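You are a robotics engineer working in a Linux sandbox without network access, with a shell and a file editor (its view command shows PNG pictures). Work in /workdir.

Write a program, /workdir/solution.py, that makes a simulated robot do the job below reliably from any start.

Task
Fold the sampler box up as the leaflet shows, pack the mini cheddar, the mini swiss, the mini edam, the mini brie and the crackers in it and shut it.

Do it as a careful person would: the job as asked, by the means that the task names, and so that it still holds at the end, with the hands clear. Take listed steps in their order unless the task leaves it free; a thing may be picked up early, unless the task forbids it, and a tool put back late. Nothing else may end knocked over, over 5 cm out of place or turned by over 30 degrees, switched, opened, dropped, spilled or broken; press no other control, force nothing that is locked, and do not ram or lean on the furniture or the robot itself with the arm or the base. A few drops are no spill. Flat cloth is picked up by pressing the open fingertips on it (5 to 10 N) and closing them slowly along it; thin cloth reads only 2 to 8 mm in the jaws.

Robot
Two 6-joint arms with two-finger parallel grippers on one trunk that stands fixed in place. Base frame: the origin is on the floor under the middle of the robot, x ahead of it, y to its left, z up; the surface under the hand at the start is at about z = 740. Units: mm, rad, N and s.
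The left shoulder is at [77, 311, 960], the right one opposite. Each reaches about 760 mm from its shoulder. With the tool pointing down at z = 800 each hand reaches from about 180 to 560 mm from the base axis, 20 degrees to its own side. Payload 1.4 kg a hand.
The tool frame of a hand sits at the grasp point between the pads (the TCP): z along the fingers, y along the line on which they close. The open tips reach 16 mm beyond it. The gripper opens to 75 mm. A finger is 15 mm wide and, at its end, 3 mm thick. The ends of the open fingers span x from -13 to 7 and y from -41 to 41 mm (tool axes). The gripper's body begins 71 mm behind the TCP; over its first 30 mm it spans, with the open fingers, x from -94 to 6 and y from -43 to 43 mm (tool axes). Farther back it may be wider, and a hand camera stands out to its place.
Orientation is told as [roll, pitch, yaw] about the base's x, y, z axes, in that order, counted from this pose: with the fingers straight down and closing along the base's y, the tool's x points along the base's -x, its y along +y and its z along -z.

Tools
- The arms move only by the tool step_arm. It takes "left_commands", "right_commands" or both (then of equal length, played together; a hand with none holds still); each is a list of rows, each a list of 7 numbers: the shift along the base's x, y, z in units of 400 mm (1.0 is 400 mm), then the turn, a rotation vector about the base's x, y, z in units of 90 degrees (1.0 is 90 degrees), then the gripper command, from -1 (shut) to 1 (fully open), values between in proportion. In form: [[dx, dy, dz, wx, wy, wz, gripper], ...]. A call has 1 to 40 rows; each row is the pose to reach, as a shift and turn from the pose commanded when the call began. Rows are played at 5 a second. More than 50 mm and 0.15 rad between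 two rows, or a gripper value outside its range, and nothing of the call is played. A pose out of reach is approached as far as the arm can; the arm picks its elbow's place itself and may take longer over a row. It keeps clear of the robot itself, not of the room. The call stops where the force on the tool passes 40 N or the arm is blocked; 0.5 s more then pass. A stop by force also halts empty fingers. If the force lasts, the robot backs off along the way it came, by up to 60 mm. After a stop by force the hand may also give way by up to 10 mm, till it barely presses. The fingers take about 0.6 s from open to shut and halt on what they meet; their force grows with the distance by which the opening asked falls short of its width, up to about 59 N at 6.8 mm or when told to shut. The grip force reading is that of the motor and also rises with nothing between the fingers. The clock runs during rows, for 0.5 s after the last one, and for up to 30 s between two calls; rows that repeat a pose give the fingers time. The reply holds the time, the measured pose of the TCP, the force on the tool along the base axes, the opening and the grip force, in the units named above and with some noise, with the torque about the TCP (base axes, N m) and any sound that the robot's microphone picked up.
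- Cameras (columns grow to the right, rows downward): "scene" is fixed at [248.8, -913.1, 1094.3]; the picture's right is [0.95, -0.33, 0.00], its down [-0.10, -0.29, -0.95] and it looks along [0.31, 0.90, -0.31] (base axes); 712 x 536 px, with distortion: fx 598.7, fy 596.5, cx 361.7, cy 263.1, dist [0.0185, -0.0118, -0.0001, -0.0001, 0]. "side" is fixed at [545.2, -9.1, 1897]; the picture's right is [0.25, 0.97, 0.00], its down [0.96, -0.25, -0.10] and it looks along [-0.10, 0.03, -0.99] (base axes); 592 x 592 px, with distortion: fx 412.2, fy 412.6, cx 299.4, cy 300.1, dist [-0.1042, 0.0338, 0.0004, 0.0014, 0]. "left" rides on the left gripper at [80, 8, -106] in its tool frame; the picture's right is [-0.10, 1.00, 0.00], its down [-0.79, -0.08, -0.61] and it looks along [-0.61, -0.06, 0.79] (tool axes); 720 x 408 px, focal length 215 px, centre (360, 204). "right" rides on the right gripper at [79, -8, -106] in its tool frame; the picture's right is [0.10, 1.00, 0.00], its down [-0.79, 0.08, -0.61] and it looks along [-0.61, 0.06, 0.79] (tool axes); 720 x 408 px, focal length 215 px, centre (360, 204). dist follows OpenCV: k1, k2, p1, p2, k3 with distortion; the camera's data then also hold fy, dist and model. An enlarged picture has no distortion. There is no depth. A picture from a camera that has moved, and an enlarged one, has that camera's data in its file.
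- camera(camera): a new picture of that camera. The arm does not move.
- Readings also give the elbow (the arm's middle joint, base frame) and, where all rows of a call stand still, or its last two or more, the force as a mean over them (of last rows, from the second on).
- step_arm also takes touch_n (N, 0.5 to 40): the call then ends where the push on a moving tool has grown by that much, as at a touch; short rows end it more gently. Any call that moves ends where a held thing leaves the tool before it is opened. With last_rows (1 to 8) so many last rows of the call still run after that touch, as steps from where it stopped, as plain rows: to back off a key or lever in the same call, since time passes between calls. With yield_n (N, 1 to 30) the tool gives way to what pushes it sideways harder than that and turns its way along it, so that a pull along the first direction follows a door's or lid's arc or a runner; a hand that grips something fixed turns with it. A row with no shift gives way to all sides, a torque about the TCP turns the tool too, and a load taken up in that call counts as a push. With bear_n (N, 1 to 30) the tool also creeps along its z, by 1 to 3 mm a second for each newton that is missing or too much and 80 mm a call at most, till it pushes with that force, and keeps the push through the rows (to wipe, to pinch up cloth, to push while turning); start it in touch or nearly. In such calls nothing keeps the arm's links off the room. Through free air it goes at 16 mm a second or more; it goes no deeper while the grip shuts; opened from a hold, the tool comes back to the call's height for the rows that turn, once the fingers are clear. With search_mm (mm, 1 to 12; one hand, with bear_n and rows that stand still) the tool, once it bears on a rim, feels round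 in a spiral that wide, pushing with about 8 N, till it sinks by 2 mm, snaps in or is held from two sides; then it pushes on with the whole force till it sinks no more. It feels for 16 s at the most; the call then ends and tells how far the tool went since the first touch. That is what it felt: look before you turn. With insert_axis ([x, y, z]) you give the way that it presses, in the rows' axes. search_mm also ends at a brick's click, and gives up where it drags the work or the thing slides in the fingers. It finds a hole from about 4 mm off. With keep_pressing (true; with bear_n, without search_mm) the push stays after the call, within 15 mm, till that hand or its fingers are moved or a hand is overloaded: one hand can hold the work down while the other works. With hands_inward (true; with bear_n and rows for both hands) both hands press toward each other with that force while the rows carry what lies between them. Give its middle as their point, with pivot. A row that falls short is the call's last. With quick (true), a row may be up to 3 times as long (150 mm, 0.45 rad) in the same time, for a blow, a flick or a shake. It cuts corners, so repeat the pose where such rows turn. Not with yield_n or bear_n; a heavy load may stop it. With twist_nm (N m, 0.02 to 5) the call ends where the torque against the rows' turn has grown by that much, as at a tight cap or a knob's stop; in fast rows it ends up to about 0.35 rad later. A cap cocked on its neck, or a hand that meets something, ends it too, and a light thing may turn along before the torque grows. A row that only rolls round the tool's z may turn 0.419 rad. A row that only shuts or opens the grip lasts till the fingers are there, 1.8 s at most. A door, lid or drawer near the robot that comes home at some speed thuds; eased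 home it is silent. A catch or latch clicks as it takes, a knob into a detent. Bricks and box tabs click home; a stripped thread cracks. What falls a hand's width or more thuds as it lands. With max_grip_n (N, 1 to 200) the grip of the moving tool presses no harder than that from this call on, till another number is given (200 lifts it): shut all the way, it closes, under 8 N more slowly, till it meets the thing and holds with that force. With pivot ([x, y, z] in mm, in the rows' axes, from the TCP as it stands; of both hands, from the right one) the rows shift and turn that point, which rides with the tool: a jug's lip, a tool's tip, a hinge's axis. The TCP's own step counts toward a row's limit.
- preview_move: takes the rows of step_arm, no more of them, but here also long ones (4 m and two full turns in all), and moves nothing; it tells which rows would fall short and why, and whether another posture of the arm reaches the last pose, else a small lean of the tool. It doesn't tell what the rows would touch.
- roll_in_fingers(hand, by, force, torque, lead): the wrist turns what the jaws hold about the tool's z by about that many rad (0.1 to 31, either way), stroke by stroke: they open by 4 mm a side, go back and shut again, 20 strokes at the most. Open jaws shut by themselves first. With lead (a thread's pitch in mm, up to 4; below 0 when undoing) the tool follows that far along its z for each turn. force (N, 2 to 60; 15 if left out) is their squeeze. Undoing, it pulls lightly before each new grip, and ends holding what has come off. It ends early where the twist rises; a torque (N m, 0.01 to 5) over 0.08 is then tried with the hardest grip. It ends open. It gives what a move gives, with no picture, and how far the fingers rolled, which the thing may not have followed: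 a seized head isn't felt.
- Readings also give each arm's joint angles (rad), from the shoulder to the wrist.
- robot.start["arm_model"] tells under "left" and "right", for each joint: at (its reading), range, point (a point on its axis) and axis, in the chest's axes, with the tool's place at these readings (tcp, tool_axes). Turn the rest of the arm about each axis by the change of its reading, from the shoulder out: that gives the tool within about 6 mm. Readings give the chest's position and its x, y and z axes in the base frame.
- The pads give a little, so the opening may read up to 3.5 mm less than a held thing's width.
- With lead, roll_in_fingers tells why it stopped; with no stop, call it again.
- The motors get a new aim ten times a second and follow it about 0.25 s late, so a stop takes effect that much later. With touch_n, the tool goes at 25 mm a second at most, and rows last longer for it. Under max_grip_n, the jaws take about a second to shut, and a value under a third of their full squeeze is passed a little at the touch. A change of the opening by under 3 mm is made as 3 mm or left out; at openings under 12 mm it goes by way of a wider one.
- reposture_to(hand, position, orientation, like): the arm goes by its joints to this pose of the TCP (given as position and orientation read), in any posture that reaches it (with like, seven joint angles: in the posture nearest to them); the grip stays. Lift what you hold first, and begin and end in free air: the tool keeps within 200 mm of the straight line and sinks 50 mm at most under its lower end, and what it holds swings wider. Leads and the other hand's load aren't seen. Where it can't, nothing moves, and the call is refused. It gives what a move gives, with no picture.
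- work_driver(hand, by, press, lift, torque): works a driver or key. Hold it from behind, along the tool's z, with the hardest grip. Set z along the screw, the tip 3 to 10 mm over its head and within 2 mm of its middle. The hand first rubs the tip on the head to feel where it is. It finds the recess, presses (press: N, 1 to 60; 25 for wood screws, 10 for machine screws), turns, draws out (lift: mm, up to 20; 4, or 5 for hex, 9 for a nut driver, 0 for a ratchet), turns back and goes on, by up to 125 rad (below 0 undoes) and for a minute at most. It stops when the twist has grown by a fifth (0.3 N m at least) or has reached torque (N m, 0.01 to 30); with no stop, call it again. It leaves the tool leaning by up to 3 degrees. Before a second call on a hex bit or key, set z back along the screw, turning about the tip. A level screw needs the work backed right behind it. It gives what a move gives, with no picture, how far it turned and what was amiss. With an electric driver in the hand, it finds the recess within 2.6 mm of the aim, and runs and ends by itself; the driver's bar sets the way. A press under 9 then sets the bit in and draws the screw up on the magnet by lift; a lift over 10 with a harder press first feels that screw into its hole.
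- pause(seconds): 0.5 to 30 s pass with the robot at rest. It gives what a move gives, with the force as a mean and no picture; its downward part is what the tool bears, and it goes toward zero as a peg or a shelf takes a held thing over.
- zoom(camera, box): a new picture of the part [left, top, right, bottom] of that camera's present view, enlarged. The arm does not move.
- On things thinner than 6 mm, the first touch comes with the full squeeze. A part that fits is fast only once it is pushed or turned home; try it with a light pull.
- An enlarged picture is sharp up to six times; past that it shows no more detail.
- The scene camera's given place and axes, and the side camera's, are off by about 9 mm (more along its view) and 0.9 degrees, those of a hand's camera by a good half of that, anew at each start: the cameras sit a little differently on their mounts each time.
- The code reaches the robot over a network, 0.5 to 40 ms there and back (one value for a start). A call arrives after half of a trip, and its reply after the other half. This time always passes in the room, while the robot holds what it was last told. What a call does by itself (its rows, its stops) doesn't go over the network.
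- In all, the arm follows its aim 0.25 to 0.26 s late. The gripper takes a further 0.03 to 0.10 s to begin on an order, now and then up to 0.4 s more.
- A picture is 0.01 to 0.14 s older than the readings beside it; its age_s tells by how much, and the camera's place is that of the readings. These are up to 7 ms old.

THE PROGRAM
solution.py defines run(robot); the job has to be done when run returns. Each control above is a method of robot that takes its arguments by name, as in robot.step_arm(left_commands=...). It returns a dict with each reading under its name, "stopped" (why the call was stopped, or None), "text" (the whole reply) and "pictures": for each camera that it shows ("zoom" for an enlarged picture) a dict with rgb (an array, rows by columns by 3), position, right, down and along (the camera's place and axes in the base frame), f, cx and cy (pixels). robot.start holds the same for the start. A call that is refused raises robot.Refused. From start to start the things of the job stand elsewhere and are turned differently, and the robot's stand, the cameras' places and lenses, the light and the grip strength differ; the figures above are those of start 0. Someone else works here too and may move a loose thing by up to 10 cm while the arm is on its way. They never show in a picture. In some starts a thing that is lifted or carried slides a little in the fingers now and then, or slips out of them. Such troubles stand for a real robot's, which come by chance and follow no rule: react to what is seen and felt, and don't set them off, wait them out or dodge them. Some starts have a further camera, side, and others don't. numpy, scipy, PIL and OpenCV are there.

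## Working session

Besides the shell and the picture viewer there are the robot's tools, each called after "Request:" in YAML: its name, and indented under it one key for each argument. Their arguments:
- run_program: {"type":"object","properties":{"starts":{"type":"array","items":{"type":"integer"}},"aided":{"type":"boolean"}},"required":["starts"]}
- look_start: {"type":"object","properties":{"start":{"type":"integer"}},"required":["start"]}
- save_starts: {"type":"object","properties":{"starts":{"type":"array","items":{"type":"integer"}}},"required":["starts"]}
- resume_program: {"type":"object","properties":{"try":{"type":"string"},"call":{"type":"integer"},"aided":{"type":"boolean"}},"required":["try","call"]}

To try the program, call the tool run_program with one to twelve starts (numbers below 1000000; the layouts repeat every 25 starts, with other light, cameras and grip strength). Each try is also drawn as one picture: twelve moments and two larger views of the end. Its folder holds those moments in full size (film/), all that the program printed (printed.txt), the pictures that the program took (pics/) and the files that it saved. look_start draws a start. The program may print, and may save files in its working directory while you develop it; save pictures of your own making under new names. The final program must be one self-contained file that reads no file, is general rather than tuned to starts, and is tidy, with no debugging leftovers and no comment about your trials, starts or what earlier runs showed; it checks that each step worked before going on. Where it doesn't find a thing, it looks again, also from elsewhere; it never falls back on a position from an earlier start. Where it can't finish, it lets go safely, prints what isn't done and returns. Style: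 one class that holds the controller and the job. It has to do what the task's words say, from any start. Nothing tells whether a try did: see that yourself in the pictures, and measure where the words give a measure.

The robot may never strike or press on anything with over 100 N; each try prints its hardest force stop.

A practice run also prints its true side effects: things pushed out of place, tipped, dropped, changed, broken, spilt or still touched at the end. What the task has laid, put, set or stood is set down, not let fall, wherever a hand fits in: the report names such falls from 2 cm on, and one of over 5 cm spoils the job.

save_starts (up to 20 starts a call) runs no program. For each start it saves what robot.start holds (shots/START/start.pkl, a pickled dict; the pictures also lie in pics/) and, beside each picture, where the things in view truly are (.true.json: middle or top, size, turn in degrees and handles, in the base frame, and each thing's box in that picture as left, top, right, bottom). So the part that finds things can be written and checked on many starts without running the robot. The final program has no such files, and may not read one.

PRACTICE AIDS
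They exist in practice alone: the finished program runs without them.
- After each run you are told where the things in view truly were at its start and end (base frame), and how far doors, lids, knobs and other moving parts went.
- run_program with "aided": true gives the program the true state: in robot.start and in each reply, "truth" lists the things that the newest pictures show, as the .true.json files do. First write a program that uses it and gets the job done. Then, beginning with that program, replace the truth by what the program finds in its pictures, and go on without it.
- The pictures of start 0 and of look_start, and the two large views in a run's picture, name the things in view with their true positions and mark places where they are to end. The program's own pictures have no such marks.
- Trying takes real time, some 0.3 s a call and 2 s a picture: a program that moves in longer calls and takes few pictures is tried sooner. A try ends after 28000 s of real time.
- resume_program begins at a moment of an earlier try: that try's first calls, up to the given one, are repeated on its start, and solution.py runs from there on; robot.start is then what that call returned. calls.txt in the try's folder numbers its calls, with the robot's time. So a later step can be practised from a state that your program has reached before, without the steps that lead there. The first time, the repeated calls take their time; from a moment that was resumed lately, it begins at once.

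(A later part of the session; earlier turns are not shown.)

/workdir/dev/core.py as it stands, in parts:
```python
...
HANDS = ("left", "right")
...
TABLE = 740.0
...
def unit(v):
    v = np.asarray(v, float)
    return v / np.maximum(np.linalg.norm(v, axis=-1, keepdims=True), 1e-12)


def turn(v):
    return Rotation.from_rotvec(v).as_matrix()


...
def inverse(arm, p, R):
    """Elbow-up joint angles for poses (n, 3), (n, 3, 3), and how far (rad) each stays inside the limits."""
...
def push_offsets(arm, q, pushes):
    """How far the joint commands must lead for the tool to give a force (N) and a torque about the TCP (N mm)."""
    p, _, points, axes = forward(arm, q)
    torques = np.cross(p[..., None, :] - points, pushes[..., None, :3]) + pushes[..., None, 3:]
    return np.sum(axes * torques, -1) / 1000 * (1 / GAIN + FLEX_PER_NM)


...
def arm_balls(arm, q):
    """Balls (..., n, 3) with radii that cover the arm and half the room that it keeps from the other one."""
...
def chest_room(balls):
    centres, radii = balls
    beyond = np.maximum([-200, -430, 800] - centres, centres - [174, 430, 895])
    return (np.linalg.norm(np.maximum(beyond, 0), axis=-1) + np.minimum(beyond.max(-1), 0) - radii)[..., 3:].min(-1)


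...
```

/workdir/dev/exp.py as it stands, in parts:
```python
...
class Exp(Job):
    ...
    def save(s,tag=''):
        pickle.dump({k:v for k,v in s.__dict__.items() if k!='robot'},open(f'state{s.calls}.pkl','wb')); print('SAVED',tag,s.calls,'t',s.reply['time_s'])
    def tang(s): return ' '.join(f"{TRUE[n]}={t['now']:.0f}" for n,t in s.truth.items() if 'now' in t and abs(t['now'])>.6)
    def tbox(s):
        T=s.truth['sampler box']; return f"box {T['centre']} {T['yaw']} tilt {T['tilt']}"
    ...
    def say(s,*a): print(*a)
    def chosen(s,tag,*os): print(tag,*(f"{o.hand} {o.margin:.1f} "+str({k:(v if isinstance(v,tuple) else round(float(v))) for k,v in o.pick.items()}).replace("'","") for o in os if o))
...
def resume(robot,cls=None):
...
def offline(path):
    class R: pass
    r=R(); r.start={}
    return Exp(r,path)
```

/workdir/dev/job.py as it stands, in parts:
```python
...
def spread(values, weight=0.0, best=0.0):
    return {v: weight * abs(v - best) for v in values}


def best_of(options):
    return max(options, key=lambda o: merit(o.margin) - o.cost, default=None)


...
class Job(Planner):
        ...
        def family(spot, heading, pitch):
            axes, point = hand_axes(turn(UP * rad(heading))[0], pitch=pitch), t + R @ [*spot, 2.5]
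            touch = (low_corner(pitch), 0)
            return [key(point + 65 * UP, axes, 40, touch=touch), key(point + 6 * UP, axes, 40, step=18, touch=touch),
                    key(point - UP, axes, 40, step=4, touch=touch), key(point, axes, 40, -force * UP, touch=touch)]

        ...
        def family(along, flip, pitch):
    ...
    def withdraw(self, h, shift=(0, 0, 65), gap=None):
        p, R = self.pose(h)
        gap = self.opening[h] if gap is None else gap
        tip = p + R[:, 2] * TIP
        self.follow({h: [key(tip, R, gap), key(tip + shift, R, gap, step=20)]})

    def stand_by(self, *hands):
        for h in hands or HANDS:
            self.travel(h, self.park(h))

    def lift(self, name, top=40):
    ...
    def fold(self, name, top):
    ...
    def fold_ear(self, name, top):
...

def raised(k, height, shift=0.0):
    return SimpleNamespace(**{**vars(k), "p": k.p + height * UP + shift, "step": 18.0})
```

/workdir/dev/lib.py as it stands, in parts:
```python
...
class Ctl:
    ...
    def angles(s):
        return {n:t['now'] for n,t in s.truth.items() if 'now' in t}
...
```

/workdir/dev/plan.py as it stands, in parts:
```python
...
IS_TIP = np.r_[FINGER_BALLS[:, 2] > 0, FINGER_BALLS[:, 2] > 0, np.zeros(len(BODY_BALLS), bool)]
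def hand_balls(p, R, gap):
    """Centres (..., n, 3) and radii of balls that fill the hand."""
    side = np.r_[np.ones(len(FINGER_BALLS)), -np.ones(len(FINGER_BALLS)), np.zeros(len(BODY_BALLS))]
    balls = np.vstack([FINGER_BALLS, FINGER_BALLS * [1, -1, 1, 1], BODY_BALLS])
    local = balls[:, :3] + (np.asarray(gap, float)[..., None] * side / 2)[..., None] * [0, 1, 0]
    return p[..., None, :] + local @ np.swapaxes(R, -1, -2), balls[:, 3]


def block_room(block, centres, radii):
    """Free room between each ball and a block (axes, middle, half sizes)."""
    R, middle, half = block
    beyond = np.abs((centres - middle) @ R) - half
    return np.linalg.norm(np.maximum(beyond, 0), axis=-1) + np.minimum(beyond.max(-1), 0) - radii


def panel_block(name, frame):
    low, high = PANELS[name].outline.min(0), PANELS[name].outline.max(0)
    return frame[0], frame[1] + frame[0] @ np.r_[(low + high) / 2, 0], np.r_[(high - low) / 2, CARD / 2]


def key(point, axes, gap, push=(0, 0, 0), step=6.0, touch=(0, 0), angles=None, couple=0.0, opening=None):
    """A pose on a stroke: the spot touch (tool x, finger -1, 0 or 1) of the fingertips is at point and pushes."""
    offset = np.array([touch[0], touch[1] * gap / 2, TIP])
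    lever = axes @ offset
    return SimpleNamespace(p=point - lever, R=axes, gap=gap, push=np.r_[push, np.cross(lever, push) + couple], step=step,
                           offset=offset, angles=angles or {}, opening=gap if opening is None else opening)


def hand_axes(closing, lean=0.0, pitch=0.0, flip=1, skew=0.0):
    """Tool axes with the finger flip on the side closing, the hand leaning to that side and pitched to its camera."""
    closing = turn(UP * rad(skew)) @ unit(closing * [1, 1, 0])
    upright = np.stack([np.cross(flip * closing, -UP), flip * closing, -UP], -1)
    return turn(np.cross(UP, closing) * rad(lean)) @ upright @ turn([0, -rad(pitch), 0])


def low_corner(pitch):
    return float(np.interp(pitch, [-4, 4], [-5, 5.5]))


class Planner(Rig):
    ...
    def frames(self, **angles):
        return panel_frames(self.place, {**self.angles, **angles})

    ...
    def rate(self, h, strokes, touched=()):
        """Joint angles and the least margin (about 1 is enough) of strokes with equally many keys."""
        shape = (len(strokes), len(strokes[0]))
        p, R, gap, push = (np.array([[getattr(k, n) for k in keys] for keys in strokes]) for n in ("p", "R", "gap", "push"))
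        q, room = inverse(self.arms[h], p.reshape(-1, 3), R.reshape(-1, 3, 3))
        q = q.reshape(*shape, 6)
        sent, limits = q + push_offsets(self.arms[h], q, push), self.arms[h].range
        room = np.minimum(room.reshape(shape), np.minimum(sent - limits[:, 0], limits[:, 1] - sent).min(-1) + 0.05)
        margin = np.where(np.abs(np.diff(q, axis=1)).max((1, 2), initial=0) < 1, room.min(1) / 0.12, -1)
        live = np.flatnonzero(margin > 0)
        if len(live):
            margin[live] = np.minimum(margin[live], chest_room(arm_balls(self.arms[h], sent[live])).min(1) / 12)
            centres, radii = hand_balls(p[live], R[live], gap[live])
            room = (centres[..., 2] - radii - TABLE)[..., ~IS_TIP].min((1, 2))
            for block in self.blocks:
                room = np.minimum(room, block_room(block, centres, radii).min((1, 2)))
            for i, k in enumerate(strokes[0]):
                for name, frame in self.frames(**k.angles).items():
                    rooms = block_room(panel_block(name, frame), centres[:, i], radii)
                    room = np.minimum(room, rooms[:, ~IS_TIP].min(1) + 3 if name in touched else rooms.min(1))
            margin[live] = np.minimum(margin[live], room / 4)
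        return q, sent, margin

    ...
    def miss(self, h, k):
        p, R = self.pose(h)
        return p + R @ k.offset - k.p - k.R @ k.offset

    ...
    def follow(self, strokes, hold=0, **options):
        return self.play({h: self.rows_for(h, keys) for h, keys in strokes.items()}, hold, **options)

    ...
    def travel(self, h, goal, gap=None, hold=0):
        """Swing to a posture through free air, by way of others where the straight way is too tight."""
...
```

```bash
cd /workdir; sed -i 's/rooms\[:, ~IS_TIP\].min(1) + 3 if name in touched/rooms[:, ~IS_TIP].min(1) + 7 if name in touched/' dev/plan.py; cat >> dev/exp.py <<'E'
def _why(c,fn,*a,n=3):
    """explain the limits of the best few candidates"""
    orig=c.options
    def options(h,family,choices,touched=(),keep=40):
        picks=[dict(zip(choices,v)) for v in product(*choices.values())]; S=[family(**p) for p in picks]; out=[]
        for p,keys in zip(picks,S):
            P,R,G,F=(np.array([getattr(k,x) for k in keys]) for x in ('p','R','gap','push')); q,room=inverse(c.arms[h],P,R); m={f'ik{room.argmin()}':room.min()/.12}
            if room.min()>-.15:
                ch=chest_room(arm_balls(c.arms[h],q+push_offsets(c.arms[h],q,F))); m['chest']=ch.min()/12; C,r=hand_balls(P,R,G); m['table']=(C[...,2]-r-TABLE)[:,~IS_TIP].min()/4
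                for i,k in enumerate(keys):
                    for nm,f in c.frames(**k.angles).items():
                        d=block_room(panel_block(nm,f),C[i],r); m[f'{nm}@{i}']=(d[~IS_TIP].min()+7 if nm in touched else d.min())/4
            out.append((min(m.values()),p,sorted(m.items(),key=lambda x:x[1])[:3]))
        for m,p,w in sorted(out,key=lambda x:-x[0])[:n]: print('   ',h,*[f'{k}={v if isinstance(v,tuple) else round(float(v))}' for k,v in p.items()],'|',*[f'{k}:{v:.1f}' for k,v in w])
        return []
    c.options=options; fn(*a); del c.options
Exp.why=_why
E
cat > dev/t2.py <<'E'
from exp import *
c=offline('/workdir/runs/035_start22/state156.pkl')
c.angles['side-']=c.angles['side+']=70
for n in ('fear+','fear-','bear+','bear-'):
  print(n)
  for h in HANDS: c.why(c.ear_options,h,n,135,n=2)
E
cd dev; python3 t2.py
```

```text
fear+
    left lean=10 pitch=30 flip=-1 skew=15 | fear+@2:1.4 chest:1.8 fear+@3:2.1
    left lean=10 pitch=15 flip=-1 skew=15 | fear+@2:1.4 fear+@3:1.8 side+@11:1.8
    right lean=10 pitch=15 flip=1 skew=-15 | fear+@2:1.4 fear+@5:1.5 fear+@4:1.5
    right lean=10 pitch=0 flip=1 skew=0 | fear+@2:1.3 fear+@3:1.6 fear+@4:1.8
fear-
    left lean=-10 pitch=0 flip=-1 skew=0 | ik0:0.5 fear-@4:0.5 fear-@3:0.5
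    left lean=-10 pitch=30 flip=1 skew=0 | fear-@3:0.4 fear-@1:0.4 fear-@2:0.6
    right lean=-10 pitch=30 flip=-1 skew=-15 | ik0:-3.7
    right lean=-10 pitch=-15 flip=1 skew=-15 | ik12:-4.4
bear+
    left lean=0 pitch=15 flip=-1 skew=15 | bear+@2:0.9 chest:1.0 bear+@3:1.1
    left lean=0 pitch=30 flip=-1 skew=15 | bear+@2:0.7 chest:0.7 bear+@3:0.8
    right lean=0 pitch=0 flip=1 skew=-15 | bear+@2:0.9 chest:0.9 bear+@6:1.0
    right lean=0 pitch=-15 flip=1 skew=-15 | bear+@6:0.9 bear+@2:0.9 bear+@5:0.9
bear-
    left lean=-10 pitch=30 flip=1 skew=15 | ik0:-6.1
    left lean=-10 pitch=-15 flip=-1 skew=15 | ik0:-6.1
    right lean=0 pitch=-15 flip=1 skew=15 | bear-@2:0.7 ik0:0.9 bear-@3:1.5
    right lean=0 pitch=0 flip=1 skew=15 | ik0:0.6 bear-@2:0.9 bear-@3:1.1
```

```bash
cd /workdir; python3 - <<'E'
s=open('/workdir/dev/job.py').read()
s=s.replace('''

def raised(''','''
    def drag(self, goal, force=7.0):
        """Slide the blank to a place, with a hand pressing on either end."""
        change = goal - self.place
        change[2] = (change[2] + np.pi) % (2 * np.pi) - np.pi
        places = self.place + np.linspace(0, 1, 5)[:, None] * change
        front = "left" if np.cos(self.place[2]) < 0 else "right"
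        strokes = {}
        for h, ys in ((front, (-128, -70)), (OTHER[front], (310, 250, 190))):
            def family(x, y, heading, pitch):
                keys, touch = [], (low_corner(pitch), 0)
                for place in places:
                    frame, origin = box_frame(place)
                    R, point = hand_axes(frame @ turn(UP * rad(heading))[0], pitch=pitch), origin + frame @ [x, y, 4]
                    way = np.r_[change[:2], 0] + change[2] * np.cross(UP, point - origin)
                    keys.append(key(point, R, 40, force * (0.6 * unit(way) - UP), 9, touch))
                first, last = (key(k.p + k.R @ k.offset, k.R, 40, touch=touch) for k in (keys[0], keys[-1]))
                return [raised(first, 65), raised(first, 6), raised(first, -1), *keys, last, raised(last, 65)]

            supported = [x for x in (-50, 0, 50) if all((origin + frame @ [x, y, 0])[0] > self.table_edge + 35
                                                        for frame, origin in map(box_frame, places) for y in ys)]
            strokes[h] = best_of(self.options(h, family, {"x": spread(supported, 0.002), "y": spread(ys, 0.003, ys[0]),
                                                          "heading": spread(range(0, 360, 30)),
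                                                          "pitch": spread((-15, 0, 15, 30), 0.008)}, tuple(PANELS)))
        self.chosen("drag", *strokes.values())
        for h, stroke in strokes.items():
            self.travel(h, stroke.q[0], 40)
        self.follow({h: stroke.keys[1:-2] for h, stroke in strokes.items()}, 1)
        self.say("  miss", [self.miss(h, stroke.keys[-3]) for h, stroke in strokes.items()])
        for h in HANDS:
            self.withdraw(h)
        self.place = goal
        self.stand_by()


def raised(''')
open('/workdir/dev/job.py','w').write(s)
E
cat > solution.py <<'E'
import sys
sys.path.insert(0,'/workdir/dev')
from exp import *
def run(robot):
    c=resume(robot); c.sync()
    def done(): c.sync(); print(c.tang(),c.tbox()); c.save()
    c.drag(np.array([392,20,rad(178)])); done()
    c.watch=4; c.lift('side+'); done()
    c.watch=3; c.fold('side-',130); done()
    c.fold('side+',130); done()
    c.fold_ear('fear+',135); done()
    c.fold_ear('bear+',175); done()
E
```

```text
(no output)
```

Request:
resume_program:
  try: "035_start22"
  call: 156
  aided: true

```text
start 22: the program crashed; ended at 165 s after 20 calls; force stops 0; side effects: none; picture: runs/036_start22/film.png
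truly, at the start (base frame, mm): sampler box middle [417.0, -21.0, 741.0], turned 174.0 degrees; mini cheddar middle [511.0, 260.0, 751.0], turned 85.0 degrees; sampler box inside top [417.0, -23.0, 743.0], turned 174.0 degrees; mini swiss middle [404.0, -555.0, 751.0], turned -16.0 degrees; mini edam middle [383.0, 271.0, 751.0], turned -17.0 degrees; mini brie middle [673.0, 206.0, 751.0], turned -32.0 degrees; crackers middle [508.0, -542.0, 751.0], turned 56.0 degrees; sampler box right front ear middle [307.0, 118.0, 741.0], turned to -0.0 degrees (shut 90.0, open 0.0); sampler box right side middle [294.0, -9.0, 741.0], turned to 0.0 degrees (shut 90.0, open 0.0); sampler box front wall middle [430.0, 107.0, 741.0], turned to -0.0 degrees (shut 90.0, open 0.0); sampler box wall top middle [432.0, 136.0, 741.0], turned to -0.0 degrees (shut 90.0, open 0.0); sampler box inner wall middle [435.0, 166.0, 741.0], turned to 0.0 degrees (shut 90.0, open 0.0); sampler box lid flap middle [380.0, -389.0, 741.0], turned to 0.0 degrees (shut 90.0, open 0.0); sampler box right back ear middle [282.0, -136.0, 741.0], turned to 0.0 degrees (shut 90.0, open 0.0); sampler box left front ear middle [552.0, 94.0, 741.0], turned to -0.0 degrees (shut 90.0, open 0.0); sampler box left side middle [539.0, -33.0, 741.0], turned to 0.0 degrees (shut 90.0, open 0.0)
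truly, at the end (base frame, mm): sampler box middle [401.0, 16.0, 742.0], turned 178.0 degrees; mini cheddar middle [511.0, 260.0, 751.0], turned 85.0 degrees; sampler box inside top [401.0, 14.0, 743.0], turned 178.0 degrees; mini swiss middle [404.0, -555.0, 751.0], turned -16.0 degrees; mini edam middle [383.0, 271.0, 751.0], turned -17.0 degrees; mini brie middle [673.0, 206.0, 751.0], turned -32.0 degrees; crackers middle [508.0, -542.0, 751.0], turned 56.0 degrees; sampler box right side middle [278.0, 20.0, 742.0], turned to 0.0 degrees (shut 90.0, open 0.0); sampler box right back ear middle [274.0, -108.0, 742.0], turned to 0.0 degrees (shut 90.0, open 0.0); sampler box back wall middle [397.0, -112.0, 742.0], turned to -0.0 degrees (shut 90.0, open 0.0); sampler box right front ear middle [283.0, 147.0, 742.0], turned to 0.0 degrees (shut 90.0, open 0.0); sampler box front wall middle [405.0, 144.0, 742.0], turned to -0.0 degrees (shut 90.0, open 0.0); sampler box right lid wing middle [280.0, -235.0, 742.0], turned to 0.1 degrees (shut 90.0, open 0.0); sampler box wall top middle [406.0, 174.0, 742.0], turned to 1.0 degrees (shut 90.0, open 0.0); sampler box lid middle [394.0, -235.0, 741.0], turned to 0.0 degrees (shut 90.0, open 0.0); sampler box left side middle [524.0, 12.0, 746.0], turned to 10.4 degrees (shut 90.0, open 0.0)
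truly, parts that move: sampler box right front ear turns from 90 (shut) to 0 (open) degrees: -0 at the start, -0 to -0 on the way, 0 at the end; sampler box right side turns from 90 (shut) to 0 (open) degrees: 0 at the start, 0 to 0 on the way, 0 at the end; sampler box front wall turns from 90 (shut) to 0 (open) degrees: -0 at the start, -0.1 to -0 on the way, -0 at the end; sampler box wall top turns from 90 (shut) to 0 (open) degrees: -0 at the start, -0 to 16 on the way, 1 at the end; sampler box inner wall turns from 90 (shut) to 0 (open) degrees: 0 at the start, 0 to 19.5 on the way, 4 at the end; sampler box lid flap turns from 90 (shut) to 0 (open) degrees: 0 at the start, 0 to 37.3 on the way, 14.2 at the end; sampler box right back ear turns from 90 (shut) to 0 (open) degrees: 0 at the start, 0 to 0 on the way, 0 at the end; sampler box left front ear turns from 90 (shut) to 0 (open) degrees: -0 at the start, -0 to -0 on the way, -0 at the end
drag left 4.4 {x: 0, y: -128, heading: 60, pitch: 0} right 5.2 {x: 0, y: 310, heading: 0, pitch: 0}
  miss [array([-1.7, -0.6,  0.2]), array([-1.3,  6.3,  1.3])]
top=1 inner=4 flap=14 side-=10 box [401.0, 16.0, 742.0] 178.0 tilt 0
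SAVED  172 t 158.9
lift side+ right 1.9 {along: 40, flip: 1, pitch: 0}
Traceback (most recent call last):
  File "solution.py", line 8, in run
    c.watch=4; c.lift('side+'); done()
               ~~~~~~^^^^^^^^^
  File "/workdir/dev/job.py", line 165, in lift
    self.begin(stroke)
    ~~~~~~~~~~^^^^^^^^
  File "/workdir/dev/job.py", line 148, in begin
    self.settle(h, keys[1])
    ~~~~~~~~~~~^^^^^^^^^^^^
  File "/workdir/dev/plan.py", line 165, in settle
    self.play({h: ([self.command[h] + change], self.opening[h])}, 1)
    ~~~~~~~~~^^^^^^^^^^^^^^^^^^^^^^^^^^^^^^^^^^^^^^^^^^^^^^^^^^^^^^^
  File "/workdir/dev/exp.py", line 45, in play
    n=max(len(x[0]) for x in plans.values()); qq=q[np.minimum(np.linspace(0,n-1,min(n,24)).astype(int),len(q)-1)]
                                                 ~^^^^^^^^^^^^^^^^^^^^^^^^^^^^^^^^^^^^^^^^^^^^^^^^^^^^^^^^^^^^^^^
TypeError: only integer scalar arrays can be converted to a scalar index
```

```bash
cd /workdir; ls dev; wc -l dev/*.py; cat solution.py
```

```text
__pycache__
band.py
core.py
crop.py
errmodel.py
errmodel2.py
exp.py
geo.py
guard2.pkl
handfit.py
hf11.pkl
hf4.pkl
hf7.pkl
ident.py
jc.py
job.py
lib.py
m.png
m2.png
model.py
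montage.py
plan.py
rect.png
rect.py
t1.py
t2.py
t_cal.py
t_core.py
t_edge.py
t_g4.py
t_guard.py
t_guard2.py
t_guard3.py
t_plan.py
t_tips.py
tips.py
truths.py
   20 dev/band.py
  572 dev/core.py
    9 dev/crop.py
   36 dev/errmodel.py
   22 dev/errmodel2.py
   88 dev/exp.py
   14 dev/geo.py
   54 dev/handfit.py
   26 dev/ident.py
   29 dev/jc.py
  243 dev/job.py
   92 dev/lib.py
   52 dev/model.py
   17 dev/montage.py
  208 dev/plan.py
   21 dev/rect.py
    5 dev/t1.py
    6 dev/t2.py
   10 dev/t_cal.py
   15 dev/t_core.py
   10 dev/t_edge.py
    8 dev/t_g4.py
   30 dev/t_guard.py
   30 dev/t_guard2.py
   24 dev/t_guard3.py
    9 dev/t_plan.py
   16 dev/t_tips.py
   14 dev/tips.py
   12 dev/truths.py
 1692 total
import sys
sys.path.insert(0,'/workdir/dev')
from exp import *
def run(robot):
    c=resume(robot); c.sync()
    def done(): c.sync(); print(c.tang(),c.tbox()); c.save()
    c.drag(np.array([392,20,rad(178)])); done()
    c.watch=4; c.lift('side+'); done()
    c.watch=3; c.fold('side-',130); done()
    c.fold('side+',130); done()
    c.fold_ear('fear+',135); done()
    c.fold_ear('bear+',175); done()
```

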